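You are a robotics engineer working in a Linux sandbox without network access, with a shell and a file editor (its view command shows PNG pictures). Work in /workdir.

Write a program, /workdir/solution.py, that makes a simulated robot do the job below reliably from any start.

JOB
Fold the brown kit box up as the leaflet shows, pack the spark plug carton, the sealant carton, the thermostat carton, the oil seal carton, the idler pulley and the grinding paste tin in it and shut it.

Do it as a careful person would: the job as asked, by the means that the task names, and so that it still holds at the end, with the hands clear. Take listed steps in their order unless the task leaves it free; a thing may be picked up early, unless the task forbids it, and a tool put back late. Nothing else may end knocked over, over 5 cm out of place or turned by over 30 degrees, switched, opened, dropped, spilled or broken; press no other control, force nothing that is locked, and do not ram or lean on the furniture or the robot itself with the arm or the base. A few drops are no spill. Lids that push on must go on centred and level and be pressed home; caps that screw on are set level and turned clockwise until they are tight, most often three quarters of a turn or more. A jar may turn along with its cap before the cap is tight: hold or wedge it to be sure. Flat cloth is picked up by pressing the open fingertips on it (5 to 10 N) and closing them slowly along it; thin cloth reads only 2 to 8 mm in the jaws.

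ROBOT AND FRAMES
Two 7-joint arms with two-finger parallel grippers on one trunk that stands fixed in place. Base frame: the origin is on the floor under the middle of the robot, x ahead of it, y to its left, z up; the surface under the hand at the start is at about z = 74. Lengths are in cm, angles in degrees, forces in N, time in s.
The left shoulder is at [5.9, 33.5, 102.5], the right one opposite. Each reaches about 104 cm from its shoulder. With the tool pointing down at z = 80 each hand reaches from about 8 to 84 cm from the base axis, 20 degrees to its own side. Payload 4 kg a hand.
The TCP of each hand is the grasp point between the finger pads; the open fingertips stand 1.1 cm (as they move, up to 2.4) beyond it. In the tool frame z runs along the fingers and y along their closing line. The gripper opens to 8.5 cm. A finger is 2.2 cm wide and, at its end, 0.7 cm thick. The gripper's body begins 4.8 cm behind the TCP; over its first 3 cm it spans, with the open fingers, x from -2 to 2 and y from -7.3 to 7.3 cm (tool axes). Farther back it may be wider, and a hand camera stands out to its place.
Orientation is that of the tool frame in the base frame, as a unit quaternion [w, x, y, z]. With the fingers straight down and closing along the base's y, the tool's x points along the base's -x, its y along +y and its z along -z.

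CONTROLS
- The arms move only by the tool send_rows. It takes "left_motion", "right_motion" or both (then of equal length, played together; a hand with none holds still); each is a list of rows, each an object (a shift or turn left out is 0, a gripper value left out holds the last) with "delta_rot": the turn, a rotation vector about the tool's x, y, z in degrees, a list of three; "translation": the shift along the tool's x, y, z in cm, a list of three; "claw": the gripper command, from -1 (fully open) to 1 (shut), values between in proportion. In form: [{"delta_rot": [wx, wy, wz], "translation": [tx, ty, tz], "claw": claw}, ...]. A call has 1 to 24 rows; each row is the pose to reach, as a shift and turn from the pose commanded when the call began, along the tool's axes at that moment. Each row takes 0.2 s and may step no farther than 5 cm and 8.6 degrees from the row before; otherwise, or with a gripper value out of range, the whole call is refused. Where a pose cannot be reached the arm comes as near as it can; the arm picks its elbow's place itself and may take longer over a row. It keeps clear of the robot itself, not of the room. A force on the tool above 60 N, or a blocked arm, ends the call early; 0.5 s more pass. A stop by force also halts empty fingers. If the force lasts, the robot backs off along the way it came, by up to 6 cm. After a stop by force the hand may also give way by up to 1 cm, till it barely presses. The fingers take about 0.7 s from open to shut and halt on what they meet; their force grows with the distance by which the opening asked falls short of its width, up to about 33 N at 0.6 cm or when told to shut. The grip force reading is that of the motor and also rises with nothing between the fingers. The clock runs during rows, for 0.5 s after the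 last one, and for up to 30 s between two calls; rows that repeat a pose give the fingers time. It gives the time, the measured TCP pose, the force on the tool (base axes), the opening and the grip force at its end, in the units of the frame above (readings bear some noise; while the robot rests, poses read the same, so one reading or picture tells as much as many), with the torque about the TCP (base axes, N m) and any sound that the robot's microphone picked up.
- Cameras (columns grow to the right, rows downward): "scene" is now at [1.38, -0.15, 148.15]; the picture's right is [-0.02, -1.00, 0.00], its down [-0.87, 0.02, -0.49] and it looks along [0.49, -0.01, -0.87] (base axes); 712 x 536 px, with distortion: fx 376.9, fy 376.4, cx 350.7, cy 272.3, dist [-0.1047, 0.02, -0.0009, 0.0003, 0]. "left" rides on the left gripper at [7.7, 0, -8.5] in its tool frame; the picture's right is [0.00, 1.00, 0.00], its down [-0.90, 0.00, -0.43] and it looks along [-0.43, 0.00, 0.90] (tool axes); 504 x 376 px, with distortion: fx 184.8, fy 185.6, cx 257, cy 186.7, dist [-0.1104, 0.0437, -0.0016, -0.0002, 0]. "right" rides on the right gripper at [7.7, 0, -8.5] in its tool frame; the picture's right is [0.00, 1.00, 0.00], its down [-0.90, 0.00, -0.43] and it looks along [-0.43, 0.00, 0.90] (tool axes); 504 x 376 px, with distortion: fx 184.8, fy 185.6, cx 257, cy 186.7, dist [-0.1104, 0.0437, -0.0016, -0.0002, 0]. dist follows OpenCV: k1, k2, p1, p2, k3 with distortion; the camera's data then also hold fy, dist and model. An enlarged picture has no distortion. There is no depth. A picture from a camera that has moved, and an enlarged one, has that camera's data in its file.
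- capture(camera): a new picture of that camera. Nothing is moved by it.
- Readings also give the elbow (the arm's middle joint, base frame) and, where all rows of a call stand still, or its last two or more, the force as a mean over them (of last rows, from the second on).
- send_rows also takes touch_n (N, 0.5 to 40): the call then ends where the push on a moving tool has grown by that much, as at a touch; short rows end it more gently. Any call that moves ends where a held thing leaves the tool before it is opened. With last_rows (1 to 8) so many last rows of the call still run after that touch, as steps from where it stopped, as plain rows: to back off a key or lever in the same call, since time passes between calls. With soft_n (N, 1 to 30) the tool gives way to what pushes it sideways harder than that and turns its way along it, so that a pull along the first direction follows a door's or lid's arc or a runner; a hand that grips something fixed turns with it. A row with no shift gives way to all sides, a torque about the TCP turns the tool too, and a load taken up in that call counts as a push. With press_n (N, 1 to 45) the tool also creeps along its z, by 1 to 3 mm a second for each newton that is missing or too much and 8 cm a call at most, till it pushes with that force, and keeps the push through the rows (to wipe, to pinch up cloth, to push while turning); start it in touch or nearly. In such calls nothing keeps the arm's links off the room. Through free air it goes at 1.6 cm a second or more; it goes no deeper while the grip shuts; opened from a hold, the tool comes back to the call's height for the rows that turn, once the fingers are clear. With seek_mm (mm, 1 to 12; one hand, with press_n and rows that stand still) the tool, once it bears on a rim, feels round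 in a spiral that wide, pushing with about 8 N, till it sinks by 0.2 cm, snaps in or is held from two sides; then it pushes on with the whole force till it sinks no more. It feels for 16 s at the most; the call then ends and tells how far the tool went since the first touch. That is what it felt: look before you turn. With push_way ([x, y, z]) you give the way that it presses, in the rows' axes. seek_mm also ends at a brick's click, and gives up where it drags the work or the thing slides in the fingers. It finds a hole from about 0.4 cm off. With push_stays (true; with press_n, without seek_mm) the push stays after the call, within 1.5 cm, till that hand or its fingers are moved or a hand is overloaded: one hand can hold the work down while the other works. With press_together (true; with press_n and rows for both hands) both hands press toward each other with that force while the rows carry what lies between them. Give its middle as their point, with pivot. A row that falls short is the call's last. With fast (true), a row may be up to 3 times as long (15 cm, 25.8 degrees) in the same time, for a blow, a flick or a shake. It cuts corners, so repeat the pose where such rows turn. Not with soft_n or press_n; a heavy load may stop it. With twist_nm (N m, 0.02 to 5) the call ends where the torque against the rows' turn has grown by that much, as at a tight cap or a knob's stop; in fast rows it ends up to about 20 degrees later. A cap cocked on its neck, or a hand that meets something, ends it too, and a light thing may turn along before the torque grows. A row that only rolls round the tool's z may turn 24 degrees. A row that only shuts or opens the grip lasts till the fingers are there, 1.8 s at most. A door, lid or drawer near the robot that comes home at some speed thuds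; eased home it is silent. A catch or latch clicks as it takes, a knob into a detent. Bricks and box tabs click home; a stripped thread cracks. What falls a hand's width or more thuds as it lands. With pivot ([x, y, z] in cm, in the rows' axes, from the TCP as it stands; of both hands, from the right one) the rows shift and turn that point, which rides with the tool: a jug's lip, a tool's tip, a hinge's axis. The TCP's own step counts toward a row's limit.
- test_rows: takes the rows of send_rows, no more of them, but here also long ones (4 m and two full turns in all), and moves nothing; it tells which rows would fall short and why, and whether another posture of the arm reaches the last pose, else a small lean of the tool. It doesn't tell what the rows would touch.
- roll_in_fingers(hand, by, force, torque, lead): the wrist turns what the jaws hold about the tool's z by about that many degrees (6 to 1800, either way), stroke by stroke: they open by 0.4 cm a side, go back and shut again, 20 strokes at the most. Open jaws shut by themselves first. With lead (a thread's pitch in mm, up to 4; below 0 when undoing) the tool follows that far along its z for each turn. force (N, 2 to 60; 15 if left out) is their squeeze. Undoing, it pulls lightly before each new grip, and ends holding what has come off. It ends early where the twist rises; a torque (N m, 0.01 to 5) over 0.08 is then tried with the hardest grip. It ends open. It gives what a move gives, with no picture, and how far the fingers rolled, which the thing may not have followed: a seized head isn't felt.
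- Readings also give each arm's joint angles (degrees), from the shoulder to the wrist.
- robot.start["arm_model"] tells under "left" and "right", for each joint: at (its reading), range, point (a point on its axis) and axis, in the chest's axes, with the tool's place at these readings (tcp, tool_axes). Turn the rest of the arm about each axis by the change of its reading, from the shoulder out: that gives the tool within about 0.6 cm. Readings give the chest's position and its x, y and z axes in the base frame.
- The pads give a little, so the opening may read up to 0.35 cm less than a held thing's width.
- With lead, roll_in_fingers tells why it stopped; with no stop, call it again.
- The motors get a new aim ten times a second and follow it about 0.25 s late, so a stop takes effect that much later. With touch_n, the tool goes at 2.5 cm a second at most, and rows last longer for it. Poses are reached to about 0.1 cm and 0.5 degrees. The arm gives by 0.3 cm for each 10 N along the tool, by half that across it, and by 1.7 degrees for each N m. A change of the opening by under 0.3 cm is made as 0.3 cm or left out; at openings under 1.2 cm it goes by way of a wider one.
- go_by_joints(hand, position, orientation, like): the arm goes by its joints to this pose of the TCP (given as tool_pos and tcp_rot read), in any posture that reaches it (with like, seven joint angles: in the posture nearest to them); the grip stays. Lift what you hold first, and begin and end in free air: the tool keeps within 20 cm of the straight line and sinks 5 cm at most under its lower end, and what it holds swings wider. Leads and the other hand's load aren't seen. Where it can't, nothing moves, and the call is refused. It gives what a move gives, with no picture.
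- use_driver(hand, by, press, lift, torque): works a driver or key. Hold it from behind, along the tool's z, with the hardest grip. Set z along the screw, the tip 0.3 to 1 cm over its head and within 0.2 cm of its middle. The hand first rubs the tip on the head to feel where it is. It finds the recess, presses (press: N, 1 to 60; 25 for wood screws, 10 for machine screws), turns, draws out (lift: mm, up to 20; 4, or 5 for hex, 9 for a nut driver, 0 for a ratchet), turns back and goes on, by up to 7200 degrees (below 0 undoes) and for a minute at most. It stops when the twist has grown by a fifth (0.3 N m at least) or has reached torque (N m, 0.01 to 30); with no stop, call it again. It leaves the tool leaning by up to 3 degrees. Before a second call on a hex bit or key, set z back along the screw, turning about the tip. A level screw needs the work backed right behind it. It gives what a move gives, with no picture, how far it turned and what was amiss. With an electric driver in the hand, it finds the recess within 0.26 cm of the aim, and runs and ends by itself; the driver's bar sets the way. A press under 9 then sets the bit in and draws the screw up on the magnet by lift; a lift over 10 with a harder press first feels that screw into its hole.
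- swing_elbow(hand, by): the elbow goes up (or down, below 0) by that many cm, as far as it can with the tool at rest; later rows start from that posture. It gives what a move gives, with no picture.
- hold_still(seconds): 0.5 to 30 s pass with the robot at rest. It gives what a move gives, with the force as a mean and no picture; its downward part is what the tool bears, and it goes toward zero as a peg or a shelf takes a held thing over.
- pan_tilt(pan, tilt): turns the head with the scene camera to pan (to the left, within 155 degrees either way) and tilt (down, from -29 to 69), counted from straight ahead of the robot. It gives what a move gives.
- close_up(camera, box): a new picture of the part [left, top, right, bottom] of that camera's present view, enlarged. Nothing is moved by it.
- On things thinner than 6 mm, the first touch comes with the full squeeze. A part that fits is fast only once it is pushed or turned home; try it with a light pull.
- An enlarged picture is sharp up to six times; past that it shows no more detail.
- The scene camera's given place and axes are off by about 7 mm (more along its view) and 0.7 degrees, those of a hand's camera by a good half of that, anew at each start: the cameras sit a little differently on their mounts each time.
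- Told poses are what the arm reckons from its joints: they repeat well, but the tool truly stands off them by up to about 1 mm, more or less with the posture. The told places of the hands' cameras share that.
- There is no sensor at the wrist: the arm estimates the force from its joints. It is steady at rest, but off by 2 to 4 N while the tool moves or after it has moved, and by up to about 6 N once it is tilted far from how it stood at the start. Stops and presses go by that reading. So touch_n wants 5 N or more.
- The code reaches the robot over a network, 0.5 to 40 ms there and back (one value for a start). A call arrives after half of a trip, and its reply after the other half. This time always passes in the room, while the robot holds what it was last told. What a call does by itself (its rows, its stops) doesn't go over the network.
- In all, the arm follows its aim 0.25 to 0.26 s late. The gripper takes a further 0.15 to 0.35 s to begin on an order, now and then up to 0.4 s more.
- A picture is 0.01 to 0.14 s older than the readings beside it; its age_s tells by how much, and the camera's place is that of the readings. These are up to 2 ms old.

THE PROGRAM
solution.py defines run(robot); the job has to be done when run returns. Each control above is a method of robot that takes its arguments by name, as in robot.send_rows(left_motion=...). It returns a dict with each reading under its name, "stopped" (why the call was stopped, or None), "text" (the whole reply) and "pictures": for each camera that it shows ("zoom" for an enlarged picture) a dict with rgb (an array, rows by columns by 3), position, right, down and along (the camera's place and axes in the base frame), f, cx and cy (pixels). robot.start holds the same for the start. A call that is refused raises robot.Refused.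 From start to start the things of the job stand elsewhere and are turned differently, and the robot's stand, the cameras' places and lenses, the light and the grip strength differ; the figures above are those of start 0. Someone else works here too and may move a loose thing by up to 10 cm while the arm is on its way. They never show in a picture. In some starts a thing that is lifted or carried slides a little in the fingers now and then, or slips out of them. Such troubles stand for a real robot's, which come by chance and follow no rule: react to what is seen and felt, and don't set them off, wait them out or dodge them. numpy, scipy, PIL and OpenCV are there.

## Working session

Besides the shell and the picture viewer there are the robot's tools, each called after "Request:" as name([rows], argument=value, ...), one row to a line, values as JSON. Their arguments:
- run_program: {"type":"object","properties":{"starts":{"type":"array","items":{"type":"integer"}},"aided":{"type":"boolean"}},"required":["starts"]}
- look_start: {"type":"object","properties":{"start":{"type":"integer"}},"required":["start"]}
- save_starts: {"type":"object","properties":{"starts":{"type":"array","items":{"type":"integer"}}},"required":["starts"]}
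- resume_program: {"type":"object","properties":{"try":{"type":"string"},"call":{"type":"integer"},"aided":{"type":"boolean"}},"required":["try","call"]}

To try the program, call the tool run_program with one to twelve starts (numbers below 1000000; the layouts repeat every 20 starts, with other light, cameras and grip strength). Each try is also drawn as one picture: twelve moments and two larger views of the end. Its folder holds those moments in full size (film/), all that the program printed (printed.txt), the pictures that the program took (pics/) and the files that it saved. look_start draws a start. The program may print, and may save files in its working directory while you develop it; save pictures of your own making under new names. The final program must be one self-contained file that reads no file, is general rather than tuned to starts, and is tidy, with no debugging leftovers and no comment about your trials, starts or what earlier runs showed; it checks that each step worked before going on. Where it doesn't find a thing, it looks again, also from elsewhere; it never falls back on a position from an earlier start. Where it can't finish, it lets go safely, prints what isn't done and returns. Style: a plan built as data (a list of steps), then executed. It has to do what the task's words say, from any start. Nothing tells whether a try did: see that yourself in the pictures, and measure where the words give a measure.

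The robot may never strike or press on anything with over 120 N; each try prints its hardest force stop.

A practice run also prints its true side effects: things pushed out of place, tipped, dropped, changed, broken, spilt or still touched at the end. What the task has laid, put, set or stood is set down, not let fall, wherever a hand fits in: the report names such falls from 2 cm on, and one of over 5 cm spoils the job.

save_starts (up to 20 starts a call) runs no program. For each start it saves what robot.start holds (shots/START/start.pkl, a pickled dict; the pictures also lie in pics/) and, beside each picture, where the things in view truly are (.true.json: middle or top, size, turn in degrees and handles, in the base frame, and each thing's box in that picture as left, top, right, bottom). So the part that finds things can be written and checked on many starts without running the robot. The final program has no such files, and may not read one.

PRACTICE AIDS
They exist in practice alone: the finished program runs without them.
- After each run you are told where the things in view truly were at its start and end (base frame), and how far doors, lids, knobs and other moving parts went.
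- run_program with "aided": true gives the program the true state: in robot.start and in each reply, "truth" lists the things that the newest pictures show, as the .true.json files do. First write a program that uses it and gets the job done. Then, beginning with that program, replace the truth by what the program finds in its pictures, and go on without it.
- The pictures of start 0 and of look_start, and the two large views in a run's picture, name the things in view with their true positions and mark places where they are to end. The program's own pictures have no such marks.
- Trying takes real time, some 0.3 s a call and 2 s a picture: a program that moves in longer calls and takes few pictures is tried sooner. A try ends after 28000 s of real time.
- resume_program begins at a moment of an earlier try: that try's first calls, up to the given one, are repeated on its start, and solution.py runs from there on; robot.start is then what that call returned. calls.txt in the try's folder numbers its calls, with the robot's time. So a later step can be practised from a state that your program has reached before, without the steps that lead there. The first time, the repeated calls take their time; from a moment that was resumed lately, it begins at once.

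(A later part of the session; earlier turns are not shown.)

Request:
run_program(starts=[178,179,180,181,182,183,184,185,186,187,188,195], aided=true)

```text
start 178: the program ran to its end; ended at 644 s after 312 calls; force stops 0; side effects: none; picture: runs/082_start178/film.png
truly, at the start (base frame, cm): brown kit box middle [59.2, -15.3, 74.1], turned 3.0 degrees; spark plug carton middle [66.8, 23.4, 75.2], turned -100.0 degrees; brown kit box inside top [59.2, -15.1, 74.3], turned 3.0 degrees; sealant carton middle [77.8, 19.1, 75.1], turned -153.0 degrees; thermostat carton middle [57.8, -60.2, 75.4], turned -71.0 degrees; oil seal carton middle [59.2, -44.7, 74.9], turned -124.0 degrees; idler pulley middle [81.5, -49.3, 75.2], turned 38.0 degrees; grinding paste tin middle [57.4, 25.8, 75.2], turned 67.0 degrees; brown kit box left front ear middle [46.6, -26.8, 74.1], turned to -0.0 degrees (shut 90.0, open 0.0); brown kit box wall top middle [60.0, -29.1, 74.1], turned to -0.0 degrees (shut 90.0, open 0.0); brown kit box inner wall middle [60.2, -32.0, 74.1], turned to -0.0 degrees (shut 90.0, open 0.0); brown kit box front wall middle [59.9, -26.1, 74.1], turned to -0.0 degrees (shut 90.0, open 0.0); brown kit box left side middle [45.9, -16.1, 74.1], turned to 0.0 degrees (shut 90.0, open 0.0); brown kit box left lid wing middle [45.7, 5.4, 74.1], turned to 0.0 degrees (shut 90.0, open 0.0); brown kit box left back ear middle [45.3, -5.3, 74.1], turned to 0.0 degrees (shut 90.0, open 0.0); brown kit box right front ear middle [73.1, -25.2, 74.1], turned to -0.0 degrees (shut 90.0, open 0.0)
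truly, at the end (base frame, cm): brown kit box middle [56.4, -14.6, 74.1], turned 3.0 degrees; brown kit box wall top middle [56.8, -22.4, 79.5], turned to 81.4 degrees (shut 90.0, open 0.0); brown kit box front wall middle [56.8, -22.8, 76.8], turned to 89.5 degrees (shut 90.0, open 0.0); brown kit box inner wall middle [56.8, -22.1, 76.9], turned to 97.7 degrees (shut 90.0, open 0.0); brown kit box lid flap middle [56.8, -21.7, 76.9], turned to 87.7 degrees (shut 90.0, open 0.0); brown kit box left front ear middle [49.1, -22.8, 76.8], turned to 89.6 degrees (shut 90.0, open 0.0); brown kit box lid middle [56.4, -14.0, 79.3], turned to 92.3 degrees (shut 90.0, open 0.0); brown kit box left lid wing middle [46.2, -14.8, 77.2], turned to 90.1 degrees (shut 90.0, open 0.0); brown kit box right lid wing middle [66.6, -13.8, 77.2], turned to 90.2 degrees (shut 90.0, open 0.0); brown kit box left side middle [45.7, -15.2, 76.8], turned to 89.4 degrees (shut 90.0, open 0.0); brown kit box right side middle [67.1, -14.1, 76.8], turned to 89.4 degrees (shut 90.0, open 0.0); brown kit box back wall middle [56.0, -6.4, 76.8], turned to 88.9 degrees (shut 90.0, open 0.0); brown kit box left back ear middle [48.3, -7.2, 76.8], turned to 89.5 degrees (shut 90.0, open 0.0); short boot middle [58.7, -75.2, 74.9], turned -180.0 degrees; leaflet middle [97.1, -21.9, 87.3], turned -98.0 degrees
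truly, parts that move: brown kit box left front ear turns from 90 (shut) to 0 (open) degrees: -0 at the start, -78 to 159.3 on the way, 89.6 at the end; brown kit box wall top turns from 90 (shut) to 0 (open) degrees: -0 at the start, -0 to 81.6 on the way, 81.4 at the end; brown kit box inner wall turns from 90 (shut) to 0 (open) degrees: -0 at the start, -0 to 130.3 on the way, 97.7 at the end; brown kit box front wall turns from 90 (shut) to 0 (open) degrees: -0 at the start, -0.1 to 90.5 on the way, 89.5 at the end; brown kit box left side turns from 90 (shut) to 0 (open) degrees: 0 at the start, 0 to 160.9 on the way, 89.4 at the end; brown kit box left lid wing turns from 90 (shut) to 0 (open) degrees: 0 at the start, 0 to 159.5 on the way, 90.1 at the end; brown kit box left back ear turns from 90 (shut) to 0 (open) degrees: 0 at the start, -77.9 to 159 on the way, 89.5 at the end; brown kit box right front ear turns from 90 (shut) to 0 (open) degrees: -0 at the start, -73.9 to 159.2 on the way, 89.6 at the end

start 179: the program ran to its end; ended at 671 s after 327 calls; force stops 0; side effects: none; picture: runs/082_start179/film.png
truly, at the start (base frame, cm): brown kit box middle [54.2, -25.7, 74.1], turned 7.0 degrees; spark plug carton middle [71.6, 24.5, 75.2], turned 169.0 degrees; brown kit box inside top [54.2, -25.5, 74.3], turned 7.0 degrees; sealant carton middle [58.5, 17.2, 75.1], turned 33.0 degrees; thermostat carton middle [69.5, -53.6, 75.4], turned 145.0 degrees; oil seal carton middle [46.6, -56.5, 74.9], turned 161.0 degrees; idler pulley middle [59.3, -52.8, 75.2], turned 126.0 degrees; grinding paste tin middle [47.5, 26.3, 75.2], turned 91.0 degrees; brown kit box left lid wing middle [39.4, -5.9, 74.1], turned to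 0.0 degrees (shut 90.0, open 0.0); brown kit box lid flap middle [50.4, 5.1, 74.1], turned to 0.0 degrees (shut 90.0, open 0.0); brown kit box lid middle [51.6, -4.7, 74.1], turned to 0.0 degrees (shut 90.0, open 0.0); short boot middle [41.8, -83.7, 74.9], turned 0.0 degrees; brown kit box left back ear middle [39.7, -16.6, 74.1], turned to 0.0 degrees (shut 90.0, open 0.0); brown kit box back wall middle [52.9, -14.9, 74.1], turned to -0.0 degrees (shut 90.0, open 0.0); short boot middle [46.1, -89.7, 74.9], turned -180.0 degrees; brown kit box right lid wing middle [63.7, -2.9, 74.1], turned to 0.0 degrees (shut 90.0, open 0.0)
truly, at the end (base frame, cm): brown kit box middle [51.6, -14.7, 74.1], turned 2.0 degrees; brown kit box wall top middle [51.8, -22.6, 79.5], turned to 81.2 degrees (shut 90.0, open 0.0); brown kit box front wall middle [51.8, -22.9, 76.8], turned to 89.5 degrees (shut 90.0, open 0.0); brown kit box inner wall middle [51.8, -22.2, 76.9], turned to 97.9 degrees (shut 90.0, open 0.0); brown kit box lid flap middle [51.8, -21.7, 76.7], turned to 86.0 degrees (shut 90.0, open 0.0); brown kit box left front ear middle [44.1, -22.8, 76.8], turned to 89.6 degrees (shut 90.0, open 0.0); brown kit box lid middle [51.6, -14.0, 79.2], turned to 93.9 degrees (shut 90.0, open 0.0); brown kit box left lid wing middle [41.5, -14.6, 77.1], turned to 92.3 degrees (shut 90.0, open 0.0); brown kit box left side middle [40.9, -15.0, 76.8], turned to 89.6 degrees (shut 90.0, open 0.0); brown kit box right lid wing middle [61.7, -14.0, 77.1], turned to 91.4 degrees (shut 90.0, open 0.0); brown kit box right side middle [62.3, -14.4, 76.8], turned to 89.6 degrees (shut 90.0, open 0.0); brown kit box back wall middle [51.4, -6.5, 76.8], turned to 88.0 degrees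 (shut 90.0, open 0.0); brown kit box left back ear middle [43.7, -7.1, 76.8], turned to 89.5 degrees (shut 90.0, open 0.0); leaflet middle [85.6, -28.9, 87.3], turned -88.0 degrees
truly, parts that move: brown kit box left lid wing turns from 90 (shut) to 0 (open) degrees: 0 at the start, 0 to 163.2 on the way, 92.3 at the end; brown kit box lid flap turns from 90 (shut) to 0 (open) degrees: 0 at the start, 0 to 120.7 on the way, 86 at the end; brown kit box lid turns from 90 (shut) to 0 (open) degrees: 0 at the start, -2 to 93.9 on the way, 93.9 at the end; brown kit box left back ear turns from 90 (shut) to 0 (open) degrees: 0 at the start, -78.7 to 158.7 on the way, 89.5 at the end; brown kit box back wall turns from 90 (shut) to 0 (open) degrees: -0 at the start, -0.1 to 88 on the way, 88 at the end; brown kit box right lid wing turns from 90 (shut) to 0 (open) degrees: 0 at the start, 0 to 162.1 on the way, 91.4 at the end; brown kit box left side turns from 90 (shut) to 0 (open) degrees: 0 at the start, 0 to 161.2 on the way, 89.6 at the end; brown kit box left front ear turns from 90 (shut) to 0 (open) degrees: -0 at the start, -78.7 to 159.9 on the way, 89.6 at the end
pack the oil seal carton: stopped in row 16 (right hand): the held thing left the tool; the commanded pose is now the measured one

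start 180: the program ran to its end; ended at 637 s after 316 calls; force stops 0; side effects: none; picture: runs/082_start180/film.png
truly, at the start (base frame, cm): brown kit box middle [44.8, -8.2, 74.1], turned -21.0 degrees; spark plug carton middle [35.8, 31.9, 75.2], turned -159.0 degrees; brown kit box inside top [44.8, -8.0, 74.3], turned -21.0 degrees; sealant carton middle [56.2, 38.7, 75.1], turned 147.0 degrees; thermostat carton middle [62.8, -29.7, 75.4], turned 69.0 degrees; oil seal carton middle [32.6, -38.1, 74.9], turned -117.0 degrees; idler pulley middle [51.4, -38.0, 75.2], turned 179.0 degrees; grinding paste tin middle [42.7, 40.8, 75.2], turned 43.0 degrees; brown kit box lid middle [52.5, 11.5, 74.1], turned to 0.0 degrees (shut 90.0, open 0.0); brown kit box lid flap middle [56.1, 20.7, 74.1], turned to 0.0 degrees (shut 90.0, open 0.0); brown kit box left lid wing middle [41.2, 16.3, 74.1], turned to 0.0 degrees (shut 90.0, open 0.0); brown kit box back wall middle [48.7, 1.9, 74.1], turned to -0.0 degrees (shut 90.0, open 0.0); brown kit box right lid wing middle [64.0, 7.4, 74.1], turned to 0.0 degrees (shut 90.0, open 0.0); brown kit box left back ear middle [36.3, 6.7, 74.1], turned to 0.0 degrees (shut 90.0, open 0.0); brown kit box right back ear middle [61.1, -3.0, 74.1], turned to 0.0 degrees (shut 90.0, open 0.0); leaflet middle [75.6, -0.2, 87.3], turned -102.0 degrees
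truly, at the end (base frame, cm): brown kit box middle [42.4, -8.2, 74.1], turned -1.0 degrees; brown kit box wall top middle [42.2, -16.1, 79.5], turned to 88.5 degrees (shut 90.0, open 0.0); brown kit box front wall middle [42.2, -16.4, 76.8], turned to 89.5 degrees (shut 90.0, open 0.0); brown kit box inner wall middle [42.2, -15.7, 76.9], turned to 90.7 degrees (shut 90.0, open 0.0); brown kit box lid flap middle [42.2, -15.2, 76.9], turned to 86.2 degrees (shut 90.0, open 0.0); brown kit box left front ear middle [34.5, -15.9, 76.8], turned to 89.6 degrees (shut 90.0, open 0.0); brown kit box lid middle [42.4, -7.5, 79.3], turned to 93.6 degrees (shut 90.0, open 0.0); brown kit box right lid wing middle [52.5, -8.0, 77.2], turned to 92.1 degrees (shut 90.0, open 0.0); brown kit box right side middle [53.0, -8.4, 76.8], turned to 89.5 degrees (shut 90.0, open 0.0); brown kit box left lid wing middle [32.2, -7.6, 77.2], turned to 91.9 degrees (shut 90.0, open 0.0); brown kit box left side middle [31.7, -8.0, 76.8], turned to 89.5 degrees (shut 90.0, open 0.0); brown kit box back wall middle [42.5, 0.0, 76.8], turned to 87.7 degrees (shut 90.0, open 0.0); brown kit box left back ear middle [34.8, -0.2, 76.8], turned to 89.6 degrees (shut 90.0, open 0.0); short boot middle [38.7, -65.2, 74.9], turned -180.0 degrees; leaflet middle [75.7, -0.2, 87.3], turned -102.0 degrees; short boot middle [26.8, -68.7, 74.9], turned 0.0 degrees
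truly, parts that move: brown kit box lid turns from 90 (shut) to 0 (open) degrees: 0 at the start, -2 to 93.6 on the way, 93.6 at the end; brown kit box lid flap turns from 90 (shut) to 0 (open) degrees: 0 at the start, 0 to 121.2 on the way, 86.2 at the end; brown kit box left lid wing turns from 90 (shut) to 0 (open) degrees: 0 at the start, 0 to 163.2 on the way, 91.9 at the end; brown kit box back wall turns from 90 (shut) to 0 (open) degrees: -0 at the start, -0.2 to 87.7 on the way, 87.7 at the end; brown kit box right lid wing turns from 90 (shut) to 0 (open) degrees: 0 at the start, 0 to 163.1 on the way, 92.1 at the end; brown kit box left back ear turns from 90 (shut) to 0 (open) degrees: 0 at the start, -78.6 to 159.8 on the way, 89.6 at the end; brown kit box right back ear turns from 90 (shut) to 0 (open) degrees: 0 at the start, -77.4 to 157.9 on the way, 87.2 at the end; brown kit box right front ear turns from 90 (shut) to 0 (open) degrees: -0 at the start, -77.5 to 159.1 on the way, 89.6 at the end
pack the thermostat carton: stopped in row 10 (right hand): the held thing left the tool; the commanded pose is now the measured one

start 181: the program ran to its end; ended at 660 s after 321 calls; force stops 0; side effects: none; picture: runs/082_start181/film.png
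truly, at the start (base frame, cm): brown kit box middle [43.4, -9.0, 74.1], turned 34.0 degrees; spark plug carton middle [35.4, 26.9, 75.2], turned 106.0 degrees; brown kit box inside top [43.3, -8.8, 74.3], turned 34.0 degrees; sealant carton middle [59.8, 19.9, 75.1], turned 33.0 degrees; thermostat carton middle [41.8, -51.0, 75.4], turned -20.0 degrees; oil seal carton middle [57.1, -33.6, 74.9], turned 37.0 degrees; idler pulley middle [71.4, -40.9, 75.2], turned 136.0 degrees; grinding paste tin middle [44.5, 31.5, 75.2], turned -20.0 degrees; brown kit box inner wall middle [52.7, -22.9, 74.1], turned to -0.0 degrees (shut 90.0, open 0.0); brown kit box wall top middle [51.0, -20.5, 74.1], turned to -0.0 degrees (shut 90.0, open 0.0); brown kit box left front ear middle [38.3, -25.3, 74.1], turned to -0.0 degrees (shut 90.0, open 0.0); brown kit box front wall middle [49.4, -18.0, 74.1], turned to -0.0 degrees (shut 90.0, open 0.0); brown kit box right lid wing middle [41.8, 15.7, 74.1], turned to 0.0 degrees (shut 90.0, open 0.0); brown kit box right back ear middle [48.6, 7.4, 74.1], turned to 0.0 degrees (shut 90.0, open 0.0); brown kit box lid middle [31.8, 8.7, 74.1], turned to 0.0 degrees (shut 90.0, open 0.0); brown kit box left side middle [32.3, -16.3, 74.1], turned to 0.0 degrees (shut 90.0, open 0.0)
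truly, at the end (base frame, cm): brown kit box middle [48.3, -9.1, 74.1], turned 3.0 degrees; brown kit box wall top middle [48.7, -16.9, 79.5], turned to 86.4 degrees (shut 90.0, open 0.0); brown kit box front wall middle [48.7, -17.3, 76.8], turned to 89.5 degrees (shut 90.0, open 0.0); brown kit box inner wall middle [48.7, -16.6, 76.9], turned to 92.8 degrees (shut 90.0, open 0.0); brown kit box lid flap middle [48.7, -16.1, 76.9], turned to 86.4 degrees (shut 90.0, open 0.0); brown kit box left front ear middle [41.0, -17.3, 76.8], turned to 89.6 degrees (shut 90.0, open 0.0); brown kit box lid middle [48.3, -8.4, 79.3], turned to 93.4 degrees (shut 90.0, open 0.0); brown kit box right lid wing middle [58.4, -8.2, 77.2], turned to 91.0 degrees (shut 90.0, open 0.0); brown kit box right side middle [59.0, -8.6, 76.8], turned to 89.5 degrees (shut 90.0, open 0.0); brown kit box left lid wing middle [38.1, -9.2, 77.2], turned to 89.4 degrees (shut 90.0, open 0.0); brown kit box left side middle [37.7, -9.6, 76.8], turned to 89.5 degrees (shut 90.0, open 0.0); brown kit box back wall middle [47.9, -0.8, 76.8], turned to 87.9 degrees (shut 90.0, open 0.0); brown kit box left back ear middle [40.2, -1.6, 76.8], turned to 89.5 degrees (shut 90.0, open 0.0); leaflet middle [85.3, -11.6, 87.3], turned -78.0 degrees
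truly, parts that move: brown kit box inner wall turns from 90 (shut) to 0 (open) degrees: -0 at the start, -0 to 134.9 on the way, 92.8 at the end; brown kit box wall top turns from 90 (shut) to 0 (open) degrees: -0 at the start, -1.6 to 87 on the way, 86.4 at the end; brown kit box left front ear turns from 90 (shut) to 0 (open) degrees: -0 at the start, -78.8 to 158.1 on the way, 89.6 at the end; brown kit box front wall turns from 90 (shut) to 0 (open) degrees: -0 at the start, -0.1 to 90.5 on the way, 89.5 at the end; brown kit box right lid wing turns from 90 (shut) to 0 (open) degrees: 0 at the start, 0 to 161.8 on the way, 91 at the end; brown kit box right back ear turns from 90 (shut) to 0 (open) degrees: 0 at the start, -76 to 160.8 on the way, 88.5 at the end; brown kit box lid turns from 90 (shut) to 0 (open) degrees: 0 at the start, -1.8 to 93.4 on the way, 93.4 at the end; brown kit box left side turns from 90 (shut) to 0 (open) degrees: 0 at the start, 0 to 161.2 on the way, 89.5 at the end

start 182: the program ran to its end; ended at 601 s after 304 calls; force stops 0; side effects: none; picture: runs/082_start182/film.png
truly, at the start (base frame, cm): brown kit box middle [43.5, -12.9, 74.1], turned 6.0 degrees; spark plug carton middle [32.0, 33.9, 75.2], turned 43.0 degrees; brown kit box inside top [43.4, -12.7, 74.3], turned 6.0 degrees; sealant carton middle [48.7, 33.9, 75.1], turned 84.0 degrees; thermostat carton middle [48.9, -40.0, 75.4], turned -173.0 degrees; oil seal carton middle [38.5, -44.3, 74.9], turned 148.0 degrees; idler pulley middle [58.8, -38.1, 75.2], turned 46.0 degrees; grinding paste tin middle [41.6, 24.8, 75.2], turned -134.0 degrees; brown kit box right lid wing middle [53.3, 9.8, 74.1], turned to 0.0 degrees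 (shut 90.0, open 0.0); brown kit box lid flap middle [40.1, 17.9, 74.1], turned to 0.0 degrees (shut 90.0, open 0.0); brown kit box lid middle [41.2, 8.1, 74.1], turned to 0.0 degrees (shut 90.0, open 0.0); leaflet middle [72.7, 4.2, 87.3], turned -86.0 degrees; brown kit box right back ear middle [55.5, -0.7, 74.1], turned to 0.0 degrees (shut 90.0, open 0.0); brown kit box inner wall middle [45.3, -29.5, 74.1], turned to -0.0 degrees (shut 90.0, open 0.0); brown kit box wall top middle [45.0, -26.6, 74.1], turned to -0.0 degrees (shut 90.0, open 0.0); brown kit box front wall middle [44.6, -23.6, 74.1], turned to -0.0 degrees (shut 90.0, open 0.0)
truly, at the end (base frame, cm): brown kit box middle [41.5, -15.7, 74.1], turned 5.0 degrees; brown kit box wall top middle [42.2, -23.5, 79.5], turned to 81.8 degrees (shut 90.0, open 0.0); brown kit box front wall middle [42.2, -23.9, 76.8], turned to 89.5 degrees (shut 90.0, open 0.0); brown kit box inner wall middle [42.1, -23.1, 76.9], turned to 97.3 degrees (shut 90.0, open 0.0); brown kit box lid flap middle [42.1, -22.7, 76.8], turned to 86.8 degrees (shut 90.0, open 0.0); brown kit box left front ear middle [34.5, -24.2, 76.8], turned to 89.6 degrees (shut 90.0, open 0.0); brown kit box lid middle [41.4, -15.1, 79.2], turned to 93.2 degrees (shut 90.0, open 0.0); brown kit box right lid wing middle [51.6, -14.5, 77.2], turned to 91.5 degrees (shut 90.0, open 0.0); brown kit box left lid wing middle [31.3, -16.2, 77.2], turned to 91.5 degrees (shut 90.0, open 0.0); brown kit box right side middle [52.1, -14.8, 76.8], turned to 89.5 degrees (shut 90.0, open 0.0); brown kit box left side middle [30.9, -16.6, 76.8], turned to 89.5 degrees (shut 90.0, open 0.0); brown kit box back wall middle [40.8, -7.5, 76.8], turned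 to 88.5 degrees (shut 90.0, open 0.0); brown kit box left back ear middle [33.1, -8.6, 76.8], turned to 89.5 degrees (shut 90.0, open 0.0); short boot middle [38.7, -70.2, 74.9], turned -180.0 degrees; leaflet middle [72.7, 4.2, 87.3], turned -86.0 degrees; short boot middle [26.8, -73.7, 74.9], turned 0.0 degrees
truly, parts that move: brown kit box right lid wing turns from 90 (shut) to 0 (open) degrees: 0 at the start, 0 to 161.9 on the way, 91.5 at the end; brown kit box lid flap turns from 90 (shut) to 0 (open) degrees: 0 at the start, 0 to 121.9 on the way, 86.8 at the end; brown kit box lid turns from 90 (shut) to 0 (open) degrees: 0 at the start, -1.8 to 93.2 on the way, 93.2 at the end; brown kit box right back ear turns from 90 (shut) to 0 (open) degrees: 0 at the start, -77.4 to 158.5 on the way, 87.6 at the end; brown kit box inner wall turns from 90 (shut) to 0 (open) degrees: -0 at the start, -0 to 131.9 on the way, 97.3 at the end; brown kit box wall top turns from 90 (shut) to 0 (open) degrees: -0 at the start, -1.5 to 82.1 on the way, 81.8 at the end; brown kit box front wall turns from 90 (shut) to 0 (open) degrees: -0 at the start, -0.1 to 90.5 on the way, 89.5 at the end; brown kit box right front ear turns from 90 (shut) to 0 (open) degrees: -0 at the start, -77.4 to 158.6 on the way, 89.6 at the end

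start 183: the program ran to its end; ended at 643 s after 314 calls; force stops 0; side effects: none; picture: runs/082_start183/film.png
truly, at the start (base frame, cm): brown kit box middle [55.3, -21.7, 74.1], turned 28.0 degrees; spark plug carton middle [51.0, 21.3, 75.2], turned -13.0 degrees; brown kit box inside top [55.2, -21.5, 74.3], turned 28.0 degrees; sealant carton middle [50.4, 32.1, 75.1], turned -15.0 degrees; thermostat carton middle [56.6, -49.1, 75.4], turned 117.0 degrees; oil seal carton middle [68.9, -42.3, 74.9], turned -153.0 degrees; idler pulley middle [63.8, -57.9, 75.2], turned -91.0 degrees; grinding paste tin middle [65.3, 28.4, 75.2], turned -121.0 degrees; brown kit box lid flap middle [40.7, 5.7, 74.1], turned to 0.0 degrees (shut 90.0, open 0.0); brown kit box lid middle [45.4, -3.0, 74.1], turned to -0.0 degrees (shut 90.0, open 0.0); brown kit box right lid wing middle [56.0, 3.0, 74.1], turned to 0.0 degrees (shut 90.0, open 0.0); brown kit box left side middle [43.5, -27.9, 74.1], turned to 0.0 degrees (shut 90.0, open 0.0); brown kit box left front ear middle [48.6, -37.4, 74.1], turned to -0.0 degrees (shut 90.0, open 0.0); brown kit box left back ear middle [38.5, -18.4, 74.1], turned to 0.0 degrees (shut 90.0, open 0.0); brown kit box left lid wing middle [34.4, -8.5, 74.1], turned to 0.0 degrees (shut 90.0, open 0.0); brown kit box back wall middle [50.2, -12.1, 74.1], turned to -0.0 degrees (shut 90.0, open 0.0)
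truly, at the end (base frame, cm): brown kit box middle [50.8, -9.8, 74.1], turned 1.0 degrees; brown kit box wall top middle [50.9, -17.7, 79.5], turned to 82.6 degrees (shut 90.0, open 0.0); brown kit box front wall middle [50.9, -18.0, 76.8], turned to 89.5 degrees (shut 90.0, open 0.0); brown kit box inner wall middle [50.9, -17.3, 76.9], turned to 96.6 degrees (shut 90.0, open 0.0); brown kit box lid flap middle [50.9, -16.9, 76.7], turned to 86.5 degrees (shut 90.0, open 0.0); brown kit box left front ear middle [43.1, -17.7, 76.8], turned to 89.6 degrees (shut 90.0, open 0.0); brown kit box lid middle [50.8, -9.2, 79.2], turned to 93.4 degrees (shut 90.0, open 0.0); brown kit box right lid wing middle [61.0, -9.3, 77.1], turned to 90.5 degrees (shut 90.0, open 0.0); brown kit box right side middle [61.4, -9.7, 76.8], turned to 89.5 degrees (shut 90.0, open 0.0); brown kit box left lid wing middle [40.6, -9.6, 77.1], turned to 90.7 degrees (shut 90.0, open 0.0); brown kit box left side middle [40.1, -9.9, 76.8], turned to 89.5 degrees (shut 90.0, open 0.0); brown kit box back wall middle [50.7, -1.6, 76.8], turned to 88.5 degrees (shut 90.0, open 0.0); brown kit box left back ear middle [43.0, -2.1, 76.8], turned to 89.5 degrees (shut 90.0, open 0.0); leaflet middle [87.5, -13.3, 87.3], turned -81.0 degrees
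truly, parts that move: brown kit box lid flap turns from 90 (shut) to 0 (open) degrees: 0 at the start, 0 to 120.8 on the way, 86.5 at the end; brown kit box lid turns from 90 (shut) to 0 (open) degrees: -0 at the start, -2.1 to 93.4 on the way, 93.4 at the end; brown kit box right lid wing turns from 90 (shut) to 0 (open) degrees: 0 at the start, 0 to 160.2 on the way, 90.5 at the end; brown kit box left side turns from 90 (shut) to 0 (open) degrees: 0 at the start, 0 to 160.8 on the way, 89.5 at the end; brown kit box left front ear turns from 90 (shut) to 0 (open) degrees: -0 at the start, -77.4 to 159 on the way, 89.6 at the end; brown kit box left back ear turns from 90 (shut) to 0 (open) degrees: 0 at the start, -77.3 to 157.5 on the way, 89.5 at the end; brown kit box left lid wing turns from 90 (shut) to 0 (open) degrees: 0 at the start, 0 to 160.3 on the way, 90.7 at the end; brown kit box back wall turns from 90 (shut) to 0 (open) degrees: -0 at the start, -0.4 to 88.7 on the way, 88.5 at the end

start 184: the program ran to its end; ended at 682 s after 336 calls; force stops 0; side effects: none; picture: runs/082_start184/film.png
truly, at the start (base frame, cm): brown kit box middle [52.6, -18.4, 74.1], turned -24.0 degrees; spark plug carton middle [41.2, 30.6, 75.2], turned -8.0 degrees; brown kit box inside top [52.7, -18.2, 74.3], turned -24.0 degrees; sealant carton middle [67.8, 24.9, 75.1], turned 10.0 degrees; thermostat carton middle [37.0, -36.9, 75.4], turned 75.0 degrees; oil seal carton middle [36.8, -50.5, 74.9], turned 4.0 degrees; idler pulley middle [57.4, -42.1, 75.2], turned 60.0 degrees; grinding paste tin middle [41.6, 8.5, 75.2], turned -104.0 degrees; brown kit box left lid wing middle [50.3, 6.2, 74.1], turned to 0.0 degrees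 (shut 90.0, open 0.0); brown kit box left back ear middle [44.9, -3.1, 74.1], turned to 0.0 degrees (shut 90.0, open 0.0); brown kit box lid middle [61.3, 0.9, 74.1], turned to 0.0 degrees (shut 90.0, open 0.0); brown kit box back wall middle [57.1, -8.5, 74.1], turned to -0.0 degrees (shut 90.0, open 0.0); brown kit box left side middle [40.5, -12.9, 74.1], turned to 0.0 degrees (shut 90.0, open 0.0); brown kit box lid flap middle [65.4, 9.8, 74.1], turned to 0.0 degrees (shut 90.0, open 0.0); brown kit box inner wall middle [45.7, -33.6, 74.1], turned to -0.0 degrees (shut 90.0, open 0.0); brown kit box right front ear middle [60.3, -33.7, 74.1], turned to -0.0 degrees (shut 90.0, open 0.0)
truly, at the end (base frame, cm): brown kit box middle [51.6, -9.9, 74.1], turned 1.0 degrees; brown kit box wall top middle [51.6, -17.7, 79.5], turned to 84.4 degrees (shut 90.0, open 0.0); brown kit box front wall middle [51.6, -18.1, 76.8], turned to 89.5 degrees (shut 90.0, open 0.0); brown kit box inner wall middle [51.6, -17.3, 76.9], turned to 94.8 degrees (shut 90.0, open 0.0); brown kit box lid flap middle [51.6, -16.9, 77.0], turned to 86.6 degrees (shut 90.0, open 0.0); brown kit box left front ear middle [43.9, -17.8, 76.8], turned to 89.6 degrees (shut 90.0, open 0.0); brown kit box lid middle [51.5, -9.2, 79.3], turned to 93.2 degrees (shut 90.0, open 0.0); brown kit box right lid wing middle [61.7, -9.4, 77.3], turned to 91.6 degrees (shut 90.0, open 0.0); brown kit box left lid wing middle [41.3, -9.6, 77.3], turned to 89.8 degrees (shut 90.0, open 0.0); brown kit box left side middle [40.9, -10.0, 76.8], turned to 89.5 degrees (shut 90.0, open 0.0); brown kit box right side middle [62.2, -9.8, 76.8], turned to 89.5 degrees (shut 90.0, open 0.0); brown kit box back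 wall middle [51.5, -1.6, 76.8], turned to 87.7 degrees (shut 90.0, open 0.0); brown kit box left back ear middle [43.7, -2.1, 76.8], turned to 89.5 degrees (shut 90.0, open 0.0); short boot middle [48.8, -70.2, 74.9], turned -180.0 degrees; leaflet middle [88.6, -13.3, 87.3], turned -105.0 degrees
truly, parts that move: brown kit box left lid wing turns from 90 (shut) to 0 (open) degrees: 0 at the start, 0 to 159.2 on the way, 89.8 at the end; brown kit box left back ear turns from 90 (shut) to 0 (open) degrees: 0 at the start, -78.7 to 158.9 on the way, 89.5 at the end; brown kit box lid turns from 90 (shut) to 0 (open) degrees: 0 at the start, -2 to 93.2 on the way, 93.2 at the end; brown kit box back wall turns from 90 (shut) to 0 (open) degrees: -0 at the start, -0.2 to 89.3 on the way, 87.7 at the end; brown kit box left side turns from 90 (shut) to 0 (open) degrees: 0 at the start, 0 to 161.2 on the way, 89.5 at the end; brown kit box lid flap turns from 90 (shut) to 0 (open) degrees: 0 at the start, 0 to 119.5 on the way, 86.6 at the end; brown kit box inner wall turns from 90 (shut) to 0 (open) degrees: -0 at the start, -0 to 127.9 on the way, 94.8 at the end; brown kit box right front ear turns from 90 (shut) to 0 (open) degrees: -0 at the start, -75.9 to 160 on the way, 89.6 at the end

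start 185: the program ran to its end; ended at 636 s after 309 calls; force stops 0; side effects: none; picture: runs/082_start185/film.png
truly, at the start (base frame, cm): brown kit box middle [50.0, -20.9, 74.1], turned -12.0 degrees; spark plug carton middle [65.2, 23.8, 75.2], turned -71.0 degrees; brown kit box inside top [50.0, -20.7, 74.3], turned -12.0 degrees; sealant carton middle [54.7, 24.1, 75.1], turned -97.0 degrees; thermostat carton middle [56.2, -52.5, 75.4], turned 129.0 degrees; oil seal carton middle [43.7, -49.4, 74.9], turned 57.0 degrees; idler pulley middle [68.8, -46.6, 75.2], turned -12.0 degrees; grinding paste tin middle [45.4, 22.4, 75.2], turned 24.0 degrees; brown kit box left lid wing middle [42.6, 2.7, 74.1], turned to 0.0 degrees (shut 90.0, open 0.0); brown kit box lid flap middle [56.6, 9.4, 74.1], turned to 0.0 degrees (shut 90.0, open 0.0); brown kit box lid middle [54.5, -0.3, 74.1], turned to 0.0 degrees (shut 90.0, open 0.0); brown kit box left back ear middle [39.3, -7.6, 74.1], turned to 0.0 degrees (shut 90.0, open 0.0); brown kit box inner wall middle [46.4, -37.3, 74.1], turned to -0.0 degrees (shut 90.0, open 0.0); brown kit box wall top middle [47.1, -34.4, 74.1], turned to -0.0 degrees (shut 90.0, open 0.0); brown kit box back wall middle [52.3, -10.3, 74.1], turned to -0.0 degrees (shut 90.0, open 0.0); brown kit box front wall middle [47.7, -31.5, 74.1], turned to -0.0 degrees (shut 90.0, open 0.0)
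truly, at the end (base frame, cm): brown kit box middle [52.6, -16.5, 74.1], turned 5.0 degrees; brown kit box wall top middle [53.3, -24.3, 79.5], turned to 81.6 degrees (shut 90.0, open 0.0); brown kit box front wall middle [53.3, -24.7, 76.8], turned to 89.5 degrees (shut 90.0, open 0.0); brown kit box inner wall middle [53.2, -24.0, 76.9], turned to 97.6 degrees (shut 90.0, open 0.0); brown kit box lid flap middle [53.2, -23.6, 76.7], turned to 86.8 degrees (shut 90.0, open 0.0); brown kit box left front ear middle [45.6, -25.0, 76.8], turned to 89.6 degrees (shut 90.0, open 0.0); brown kit box lid middle [52.6, -15.9, 79.2], turned to 93.2 degrees (shut 90.0, open 0.0); brown kit box right lid wing middle [62.7, -15.3, 77.1], turned to 91.4 degrees (shut 90.0, open 0.0); brown kit box right side middle [63.3, -15.6, 76.8], turned to 89.5 degrees (shut 90.0, open 0.0); brown kit box left lid wing middle [42.4, -17.0, 77.1], turned to 89.7 degrees (shut 90.0, open 0.0); brown kit box left side middle [42.0, -17.4, 76.8], turned to 89.5 degrees (shut 90.0, open 0.0); brown kit box back wall middle [51.9, -8.3, 76.8], turned to 88.7 degrees (shut 90.0, open 0.0); brown kit box left back ear middle [44.3, -9.3, 76.8], turned to 89.5 degrees (shut 90.0, open 0.0); short boot middle [48.8, -75.2, 74.9], turned -180.0 degrees; leaflet middle [89.5, -11.5, 87.3], turned -97.0 degrees
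truly, parts that move: brown kit box left lid wing turns from 90 (shut) to 0 (open) degrees: 0 at the start, 0 to 158.8 on the way, 89.7 at the end; brown kit box lid flap turns from 90 (shut) to 0 (open) degrees: 0 at the start, 0 to 118.4 on the way, 86.8 at the end; brown kit box lid turns from 90 (shut) to 0 (open) degrees: 0 at the start, -2.2 to 93.2 on the way, 93.2 at the end; brown kit box left back ear turns from 90 (shut) to 0 (open) degrees: 0 at the start, -78.3 to 159.6 on the way, 89.5 at the end; brown kit box inner wall turns from 90 (shut) to 0 (open) degrees: -0 at the start, -0 to 126 on the way, 97.6 at the end; brown kit box wall top turns from 90 (shut) to 0 (open) degrees: -0 at the start, -0 to 81.8 on the way, 81.6 at the end; brown kit box back wall turns from 90 (shut) to 0 (open) degrees: -0 at the start, -0.1 to 89.1 on the way, 88.7 at the end; brown kit box front wall turns from 90 (shut) to 0 (open) degrees: -0 at the start, -0.1 to 90.5 on the way, 89.5 at the end

start 186: the program ran to its end; ended at 621 s after 301 calls; force stops 0; side effects: none; picture: runs/082_start186/film.png
truly, at the start (base frame, cm): brown kit box middle [56.6, -18.3, 74.1], turned 8.0 degrees; spark plug carton middle [78.9, 15.0, 75.2], turned 132.0 degrees; brown kit box inside top [56.6, -18.2, 74.3], turned 8.0 degrees; sealant carton middle [68.5, 20.7, 75.1], turned 109.0 degrees; thermostat carton middle [55.4, -50.5, 75.4], turned -131.0 degrees; oil seal carton middle [53.6, -59.8, 74.9], turned 144.0 degrees; idler pulley middle [82.5, -51.2, 75.2], turned -98.0 degrees; grinding paste tin middle [49.2, 21.5, 75.2], turned 165.0 degrees; brown kit box left lid wing middle [41.6, 1.3, 74.1], turned to 0.0 degrees (shut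 90.0, open 0.0); brown kit box left back ear middle [42.0, -9.4, 74.1], turned to 0.0 degrees (shut 90.0, open 0.0); brown kit box lid middle [53.8, 2.6, 74.1], turned to 0.0 degrees (shut 90.0, open 0.0); brown kit box lid flap middle [52.5, 12.4, 74.1], turned to 0.0 degrees (shut 90.0, open 0.0); brown kit box back wall middle [55.2, -7.6, 74.1], turned to -0.0 degrees (shut 90.0, open 0.0); brown kit box left side middle [43.4, -20.1, 74.1], turned to 0.0 degrees (shut 90.0, open 0.0); brown kit box left front ear middle [44.9, -30.8, 74.1], turned to -0.0 degrees (shut 90.0, open 0.0); brown kit box inner wall middle [58.8, -34.9, 74.1], turned to -0.0 degrees (shut 90.0, open 0.0)
truly, at the end (base frame, cm): brown kit box middle [57.0, -15.7, 74.1], turned 3.0 degrees; brown kit box wall top middle [57.4, -23.6, 79.5], turned to 81.0 degrees (shut 90.0, open 0.0); brown kit box front wall middle [57.5, -23.9, 76.8], turned to 89.5 degrees (shut 90.0, open 0.0); brown kit box inner wall middle [57.4, -23.2, 77.0], turned to 98.2 degrees (shut 90.0, open 0.0); brown kit box lid flap middle [57.4, -22.7, 76.7], turned to 85.9 degrees (shut 90.0, open 0.0); brown kit box left front ear middle [49.7, -24.0, 76.8], turned to 89.6 degrees (shut 90.0, open 0.0); brown kit box lid middle [57.0, -15.0, 79.2], turned to 94.0 degrees (shut 90.0, open 0.0); brown kit box right side middle [67.7, -15.2, 76.8], turned to 89.6 degrees (shut 90.0, open 0.0); brown kit box right lid wing middle [67.2, -14.8, 77.1], turned to 91.6 degrees (shut 90.0, open 0.0); brown kit box left side middle [46.4, -16.3, 76.8], turned to 89.6 degrees (shut 90.0, open 0.0); brown kit box left lid wing middle [46.8, -15.8, 77.1], turned to 90.3 degrees (shut 90.0, open 0.0); brown kit box back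 wall middle [56.6, -7.5, 76.8], turned to 87.9 degrees (shut 90.0, open 0.0); brown kit box left back ear middle [48.9, -8.3, 76.8], turned to 89.5 degrees (shut 90.0, open 0.0); leaflet middle [91.1, -15.4, 87.3], turned -87.0 degrees; short boot middle [58.8, -80.2, 74.9], turned -180.0 degrees
truly, parts that move: brown kit box left lid wing turns from 90 (shut) to 0 (open) degrees: 0 at the start, 0 to 159.6 on the way, 90.3 at the end; brown kit box left back ear turns from 90 (shut) to 0 (open) degrees: 0 at the start, -78.1 to 158.9 on the way, 89.5 at the end; brown kit box lid turns from 90 (shut) to 0 (open) degrees: 0 at the start, -2 to 94 on the way, 94 at the end; brown kit box lid flap turns from 90 (shut) to 0 (open) degrees: 0 at the start, 0 to 116.1 on the way, 85.9 at the end; brown kit box back wall turns from 90 (shut) to 0 (open) degrees: -0 at the start, -0.2 to 88.2 on the way, 87.9 at the end; brown kit box left side turns from 90 (shut) to 0 (open) degrees: 0 at the start, 0 to 161 on the way, 89.6 at the end; brown kit box left front ear turns from 90 (shut) to 0 (open) degrees: -0 at the start, -78.2 to 159.6 on the way, 89.6 at the end; brown kit box inner wall turns from 90 (shut) to 0 (open) degrees: -0 at the start, -0 to 127 on the way, 98.2 at the end

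start 187: the program ran to its end; ended at 640 s after 318 calls; force stops 0; side effects: none; picture: runs/082_start187/film.png
truly, at the start (base frame, cm): brown kit box middle [55.9, 3.7, 74.1], turned 34.0 degrees; spark plug carton middle [60.8, 42.0, 75.2], turned -91.0 degrees; brown kit box inside top [55.8, 3.9, 74.3], turned 34.0 degrees; sealant carton middle [46.9, 43.9, 75.1], turned 68.0 degrees; thermostat carton middle [50.4, -29.0, 75.4], turned 66.0 degrees; oil seal carton middle [77.6, -24.1, 74.9], turned -83.0 degrees; idler pulley middle [71.6, -32.0, 75.2], turned 51.0 degrees; grinding paste tin middle [61.8, 32.9, 75.2], turned 26.0 degrees; brown kit box right lid wing middle [53.9, 28.4, 74.1], turned to 0.0 degrees (shut 90.0, open 0.0); brown kit box right back ear middle [60.8, 20.1, 74.1], turned to 0.0 degrees (shut 90.0, open 0.0); brown kit box lid middle [44.0, 21.2, 74.1], turned to -0.0 degrees (shut 90.0, open 0.0); brown kit box back wall middle [49.8, 12.7, 74.1], turned to -0.0 degrees (shut 90.0, open 0.0); brown kit box lid flap middle [38.4, 29.3, 74.1], turned to 0.0 degrees (shut 90.0, open 0.0); brown kit box right side middle [66.9, 11.3, 74.1], turned to 0.0 degrees (shut 90.0, open 0.0); brown kit box left front ear middle [51.0, -12.6, 74.1], turned to -0.0 degrees (shut 90.0, open 0.0); brown kit box left lid wing middle [33.7, 14.5, 74.1], turned to 0.0 degrees (shut 90.0, open 0.0)
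truly, at the end (base frame, cm): brown kit box middle [52.5, -1.5, 74.1], turned 8.0 degrees; brown kit box wall top middle [53.6, -9.2, 79.5], turned to 84.8 degrees (shut 90.0, open 0.0); brown kit box front wall middle [53.6, -9.6, 76.8], turned to 89.5 degrees (shut 90.0, open 0.0); brown kit box inner wall middle [53.5, -8.9, 76.9], turned to 94.4 degrees (shut 90.0, open 0.0); brown kit box lid flap middle [53.5, -8.5, 77.0], turned to 87.9 degrees (shut 90.0, open 0.0); brown kit box left front ear middle [45.9, -10.3, 76.8], turned to 89.6 degrees (shut 90.0, open 0.0); brown kit box lid middle [52.4, -0.9, 79.3], turned to 92.1 degrees (shut 90.0, open 0.0); brown kit box right lid wing middle [62.4, 0.3, 77.3], turned to 91.8 degrees (shut 90.0, open 0.0); brown kit box left lid wing middle [42.3, -2.6, 77.3], turned to 90.1 degrees (shut 90.0, open 0.0); brown kit box right side middle [63.0, 0.1, 76.8], turned to 89.4 degrees (shut 90.0, open 0.0); brown kit box left side middle [41.9, -3.0, 76.8], turned to 89.4 degrees (shut 90.0, open 0.0); brown kit box back wall middle [51.3, 6.7, 76.8], turned to 88.8 degrees (shut 90.0, open 0.0); brown kit box left back ear middle [43.7, 5.2, 76.8], turned to 89.5 degrees (shut 90.0, open 0.0); short boot middle [53.8, -60.2, 74.9], turned -180.0 degrees; leaflet middle [86.1, 3.9, 87.3], turned -83.0 degrees
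truly, parts that move: brown kit box right lid wing turns from 90 (shut) to 0 (open) degrees: 0 at the start, 0 to 162.4 on the way, 91.8 at the end; brown kit box right back ear turns from 90 (shut) to 0 (open) degrees: 0 at the start, -75.3 to 158.5 on the way, 87.8 at the end; brown kit box lid turns from 90 (shut) to 0 (open) degrees: -0 at the start, -2.1 to 92.1 on the way, 92.1 at the end; brown kit box back wall turns from 90 (shut) to 0 (open) degrees: -0 at the start, -0.2 to 89 on the way, 88.8 at the end; brown kit box lid flap turns from 90 (shut) to 0 (open) degrees: 0 at the start, 0 to 119.4 on the way, 87.9 at the end; brown kit box right side turns from 90 (shut) to 0 (open) degrees: 0 at the start, 0 to 160.2 on the way, 89.4 at the end; brown kit box left front ear turns from 90 (shut) to 0 (open) degrees: -0 at the start, -77.2 to 158.8 on the way, 89.6 at the end; brown kit box left lid wing turns from 90 (shut) to 0 (open) degrees: 0 at the start, 0 to 159.5 on the way, 90.1 at the end
pack the oil seal carton: stopped in row 11 (right hand): the held thing left the tool; the commanded pose is now the measured one

start 188: the program ran to its end; ended at 632 s after 315 calls; force stops 0; side effects: none; picture: runs/082_start188/film.png
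truly, at the start (base frame, cm): brown kit box middle [57.3, -7.8, 74.1], turned -12.0 degrees; spark plug carton middle [50.3, 32.0, 75.2], turned -80.0 degrees; brown kit box inside top [57.3, -7.6, 74.3], turned -12.0 degrees; sealant carton middle [82.1, 26.1, 75.1], turned 116.0 degrees; thermostat carton middle [42.3, -30.4, 75.4], turned -28.0 degrees; oil seal carton middle [47.0, -42.9, 74.9], turned 136.0 degrees; idler pulley middle [72.9, -37.5, 75.2], turned 147.0 degrees; grinding paste tin middle [60.2, 37.0, 75.2], turned -136.0 degrees; brown kit box left lid wing middle [49.8, 15.8, 74.1], turned to 0.0 degrees (shut 90.0, open 0.0); brown kit box lid middle [61.7, 12.9, 74.1], turned to 0.0 degrees (shut 90.0, open 0.0); brown kit box left back ear middle [46.6, 5.5, 74.1], turned to 0.0 degrees (shut 90.0, open 0.0); brown kit box back wall middle [59.6, 2.8, 74.1], turned to -0.0 degrees (shut 90.0, open 0.0); brown kit box lid flap middle [63.8, 22.5, 74.1], turned to 0.0 degrees (shut 90.0, open 0.0); brown kit box inner wall middle [53.8, -24.1, 74.1], turned to -0.0 degrees (shut 90.0, open 0.0); brown kit box left side middle [44.3, -5.0, 74.1], turned to 0.0 degrees (shut 90.0, open 0.0); brown kit box wall top middle [54.4, -21.3, 74.1], turned to -0.0 degrees (shut 90.0, open 0.0)
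truly, at the end (base frame, cm): brown kit box middle [55.4, -7.6, 74.1], turned -1.0 degrees; brown kit box wall top middle [55.2, -15.4, 79.5], turned to 83.1 degrees (shut 90.0, open 0.0); brown kit box front wall middle [55.2, -15.8, 76.8], turned to 89.5 degrees (shut 90.0, open 0.0); brown kit box inner wall middle [55.2, -15.0, 76.9], turned to 96.0 degrees (shut 90.0, open 0.0); brown kit box lid flap middle [55.2, -14.6, 77.0], turned to 87.3 degrees (shut 90.0, open 0.0); brown kit box left front ear middle [47.5, -15.2, 76.8], turned to 89.6 degrees (shut 90.0, open 0.0); brown kit box lid middle [55.4, -6.9, 79.3], turned to 92.7 degrees (shut 90.0, open 0.0); brown kit box right lid wing middle [65.6, -7.5, 77.3], turned to 90.7 degrees (shut 90.0, open 0.0); brown kit box left lid wing middle [45.2, -7.0, 77.3], turned to 89.9 degrees (shut 90.0, open 0.0); brown kit box right side middle [66.1, -7.9, 76.8], turned to 89.4 degrees (shut 90.0, open 0.0); brown kit box left side middle [44.7, -7.3, 76.8], turned to 89.4 degrees (shut 90.0, open 0.0); brown kit box back wall middle [55.6, 0.7, 76.8], turned to 88.4 degrees (shut 90.0, open 0.0); brown kit box left back ear middle [47.9, 0.5, 76.8], turned to 89.5 degrees (shut 90.0, open 0.0); short boot middle [53.8, -65.2, 74.9], turned -180.0 degrees; short boot middle [41.8, -68.7, 74.9], turned 0.0 degrees
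truly, parts that move: brown kit box left lid wing turns from 90 (shut) to 0 (open) degrees: 0 at the start, 0 to 159.6 on the way, 89.9 at the end; brown kit box lid turns from 90 (shut) to 0 (open) degrees: 0 at the start, -1.9 to 92.7 on the way, 92.7 at the end; brown kit box left back ear turns from 90 (shut) to 0 (open) degrees: 0 at the start, -77.2 to 158.8 on the way, 89.5 at the end; brown kit box back wall turns from 90 (shut) to 0 (open) degrees: -0 at the start, -0.2 to 88.9 on the way, 88.4 at the end; brown kit box lid flap turns from 90 (shut) to 0 (open) degrees: 0 at the start, 0 to 119.8 on the way, 87.3 at the end; brown kit box inner wall turns from 90 (shut) to 0 (open) degrees: -0 at the start, -0 to 128.9 on the way, 96 at the end; brown kit box left side turns from 90 (shut) to 0 (open) degrees: 0 at the start, 0 to 160.7 on the way, 89.4 at the end; brown kit box wall top turns from 90 (shut) to 0 (open) degrees: -0 at the start, -0 to 83.4 on the way, 83.1 at the end
pack the thermostat carton: the thermostat carton is not in the fingers

start 195: the program ran to its end; ended at 632 s after 301 calls; force stops 0; side effects: none; picture: runs/082_start195/film.png
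truly, at the start (base frame, cm): brown kit box middle [54.8, -5.9, 74.1], turned 4.0 degrees; spark plug carton middle [83.3, 24.9, 75.2], turned 76.0 degrees; brown kit box inside top [54.8, -5.7, 74.3], turned 4.0 degrees; sealant carton middle [64.7, 34.9, 75.1], turned 55.0 degrees; thermostat carton middle [85.9, -36.7, 75.4], turned 34.0 degrees; oil seal carton middle [77.8, -48.5, 74.9], turned 93.0 degrees; idler pulley middle [63.1, -38.0, 75.2], turned -107.0 degrees; grinding paste tin middle [49.6, 37.4, 75.2], turned -113.0 degrees; brown kit box lid middle [53.3, 15.2, 74.1], turned to 0.0 degrees (shut 90.0, open 0.0); short boot middle [46.8, -68.7, 74.9], turned 0.0 degrees; brown kit box back wall middle [54.1, 4.9, 74.1], turned to -0.0 degrees (shut 90.0, open 0.0); brown kit box lid flap middle [52.6, 25.0, 74.1], turned to 0.0 degrees (shut 90.0, open 0.0); brown kit box left lid wing middle [41.1, 14.7, 74.1], turned to 0.0 degrees (shut 90.0, open 0.0); brown kit box right lid wing middle [65.5, 16.4, 74.1], turned to 0.0 degrees (shut 90.0, open 0.0); short boot middle [51.1, -74.7, 74.9], turned -180.0 degrees; brown kit box left back ear middle [40.8, 3.9, 74.1], turned to 0.0 degrees (shut 90.0, open 0.0)
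truly, at the end (base frame, cm): brown kit box middle [55.2, -7.6, 74.1], turned 2.0 degrees; brown kit box wall top middle [55.4, -15.5, 79.5], turned to 83.1 degrees (shut 90.0, open 0.0); brown kit box front wall middle [55.4, -15.8, 76.8], turned to 89.5 degrees (shut 90.0, open 0.0); brown kit box inner wall middle [55.4, -15.1, 76.9], turned to 96.1 degrees (shut 90.0, open 0.0); brown kit box lid flap middle [55.4, -14.6, 76.8], turned to 85.9 degrees (shut 90.0, open 0.0); brown kit box left front ear middle [47.7, -15.7, 76.8], turned to 89.6 degrees (shut 90.0, open 0.0); brown kit box lid middle [55.1, -6.9, 79.2], turned to 93.9 degrees (shut 90.0, open 0.0); brown kit box left side middle [44.5, -8.0, 76.8], turned to 89.6 degrees (shut 90.0, open 0.0); brown kit box left lid wing middle [44.9, -7.5, 77.2], turned to 89.5 degrees (shut 90.0, open 0.0); brown kit box right side middle [65.8, -7.2, 76.8], turned to 89.6 degrees (shut 90.0, open 0.0); brown kit box right lid wing middle [65.4, -6.8, 77.2], turned to 89.8 degrees (shut 90.0, open 0.0); brown kit box back wall middle [54.9, 0.7, 76.8], turned to 87.7 degrees (shut 90.0, open 0.0); brown kit box left back ear middle [47.2, 0.0, 76.8], turned to 89.7 degrees (shut 90.0, open 0.0); short boot middle [58.8, -65.2, 74.9], turned -180.0 degrees; leaflet middle [91.6, -8.0, 87.3], turned -93.0 degrees; short boot middle [46.8, -68.7, 74.9], turned 0.0 degrees
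truly, parts that move: brown kit box lid turns from 90 (shut) to 0 (open) degrees: 0 at the start, -1.7 to 93.9 on the way, 93.9 at the end; brown kit box back wall turns from 90 (shut) to 0 (open) degrees: -0 at the start, -0.2 to 87.7 on the way, 87.7 at the end; brown kit box lid flap turns from 90 (shut) to 0 (open) degrees: 0 at the start, 0 to 116.7 on the way, 85.9 at the end; brown kit box left lid wing turns from 90 (shut) to 0 (open) degrees: 0 at the start, 0 to 159.2 on the way, 89.5 at the end; brown kit box right lid wing turns from 90 (shut) to 0 (open) degrees: 0 at the start, 0 to 159.9 on the way, 89.8 at the end; brown kit box left back ear turns from 90 (shut) to 0 (open) degrees: 0 at the start, -77.3 to 158.5 on the way, 89.7 at the end; brown kit box left front ear turns from 90 (shut) to 0 (open) degrees: -0 at the start, -77.3 to 159 on the way, 89.6 at the end; brown kit box inner wall turns from 90 (shut) to 0 (open) degrees: -0 at the start, -0 to 126.8 on the way, 96.1 at the end
```

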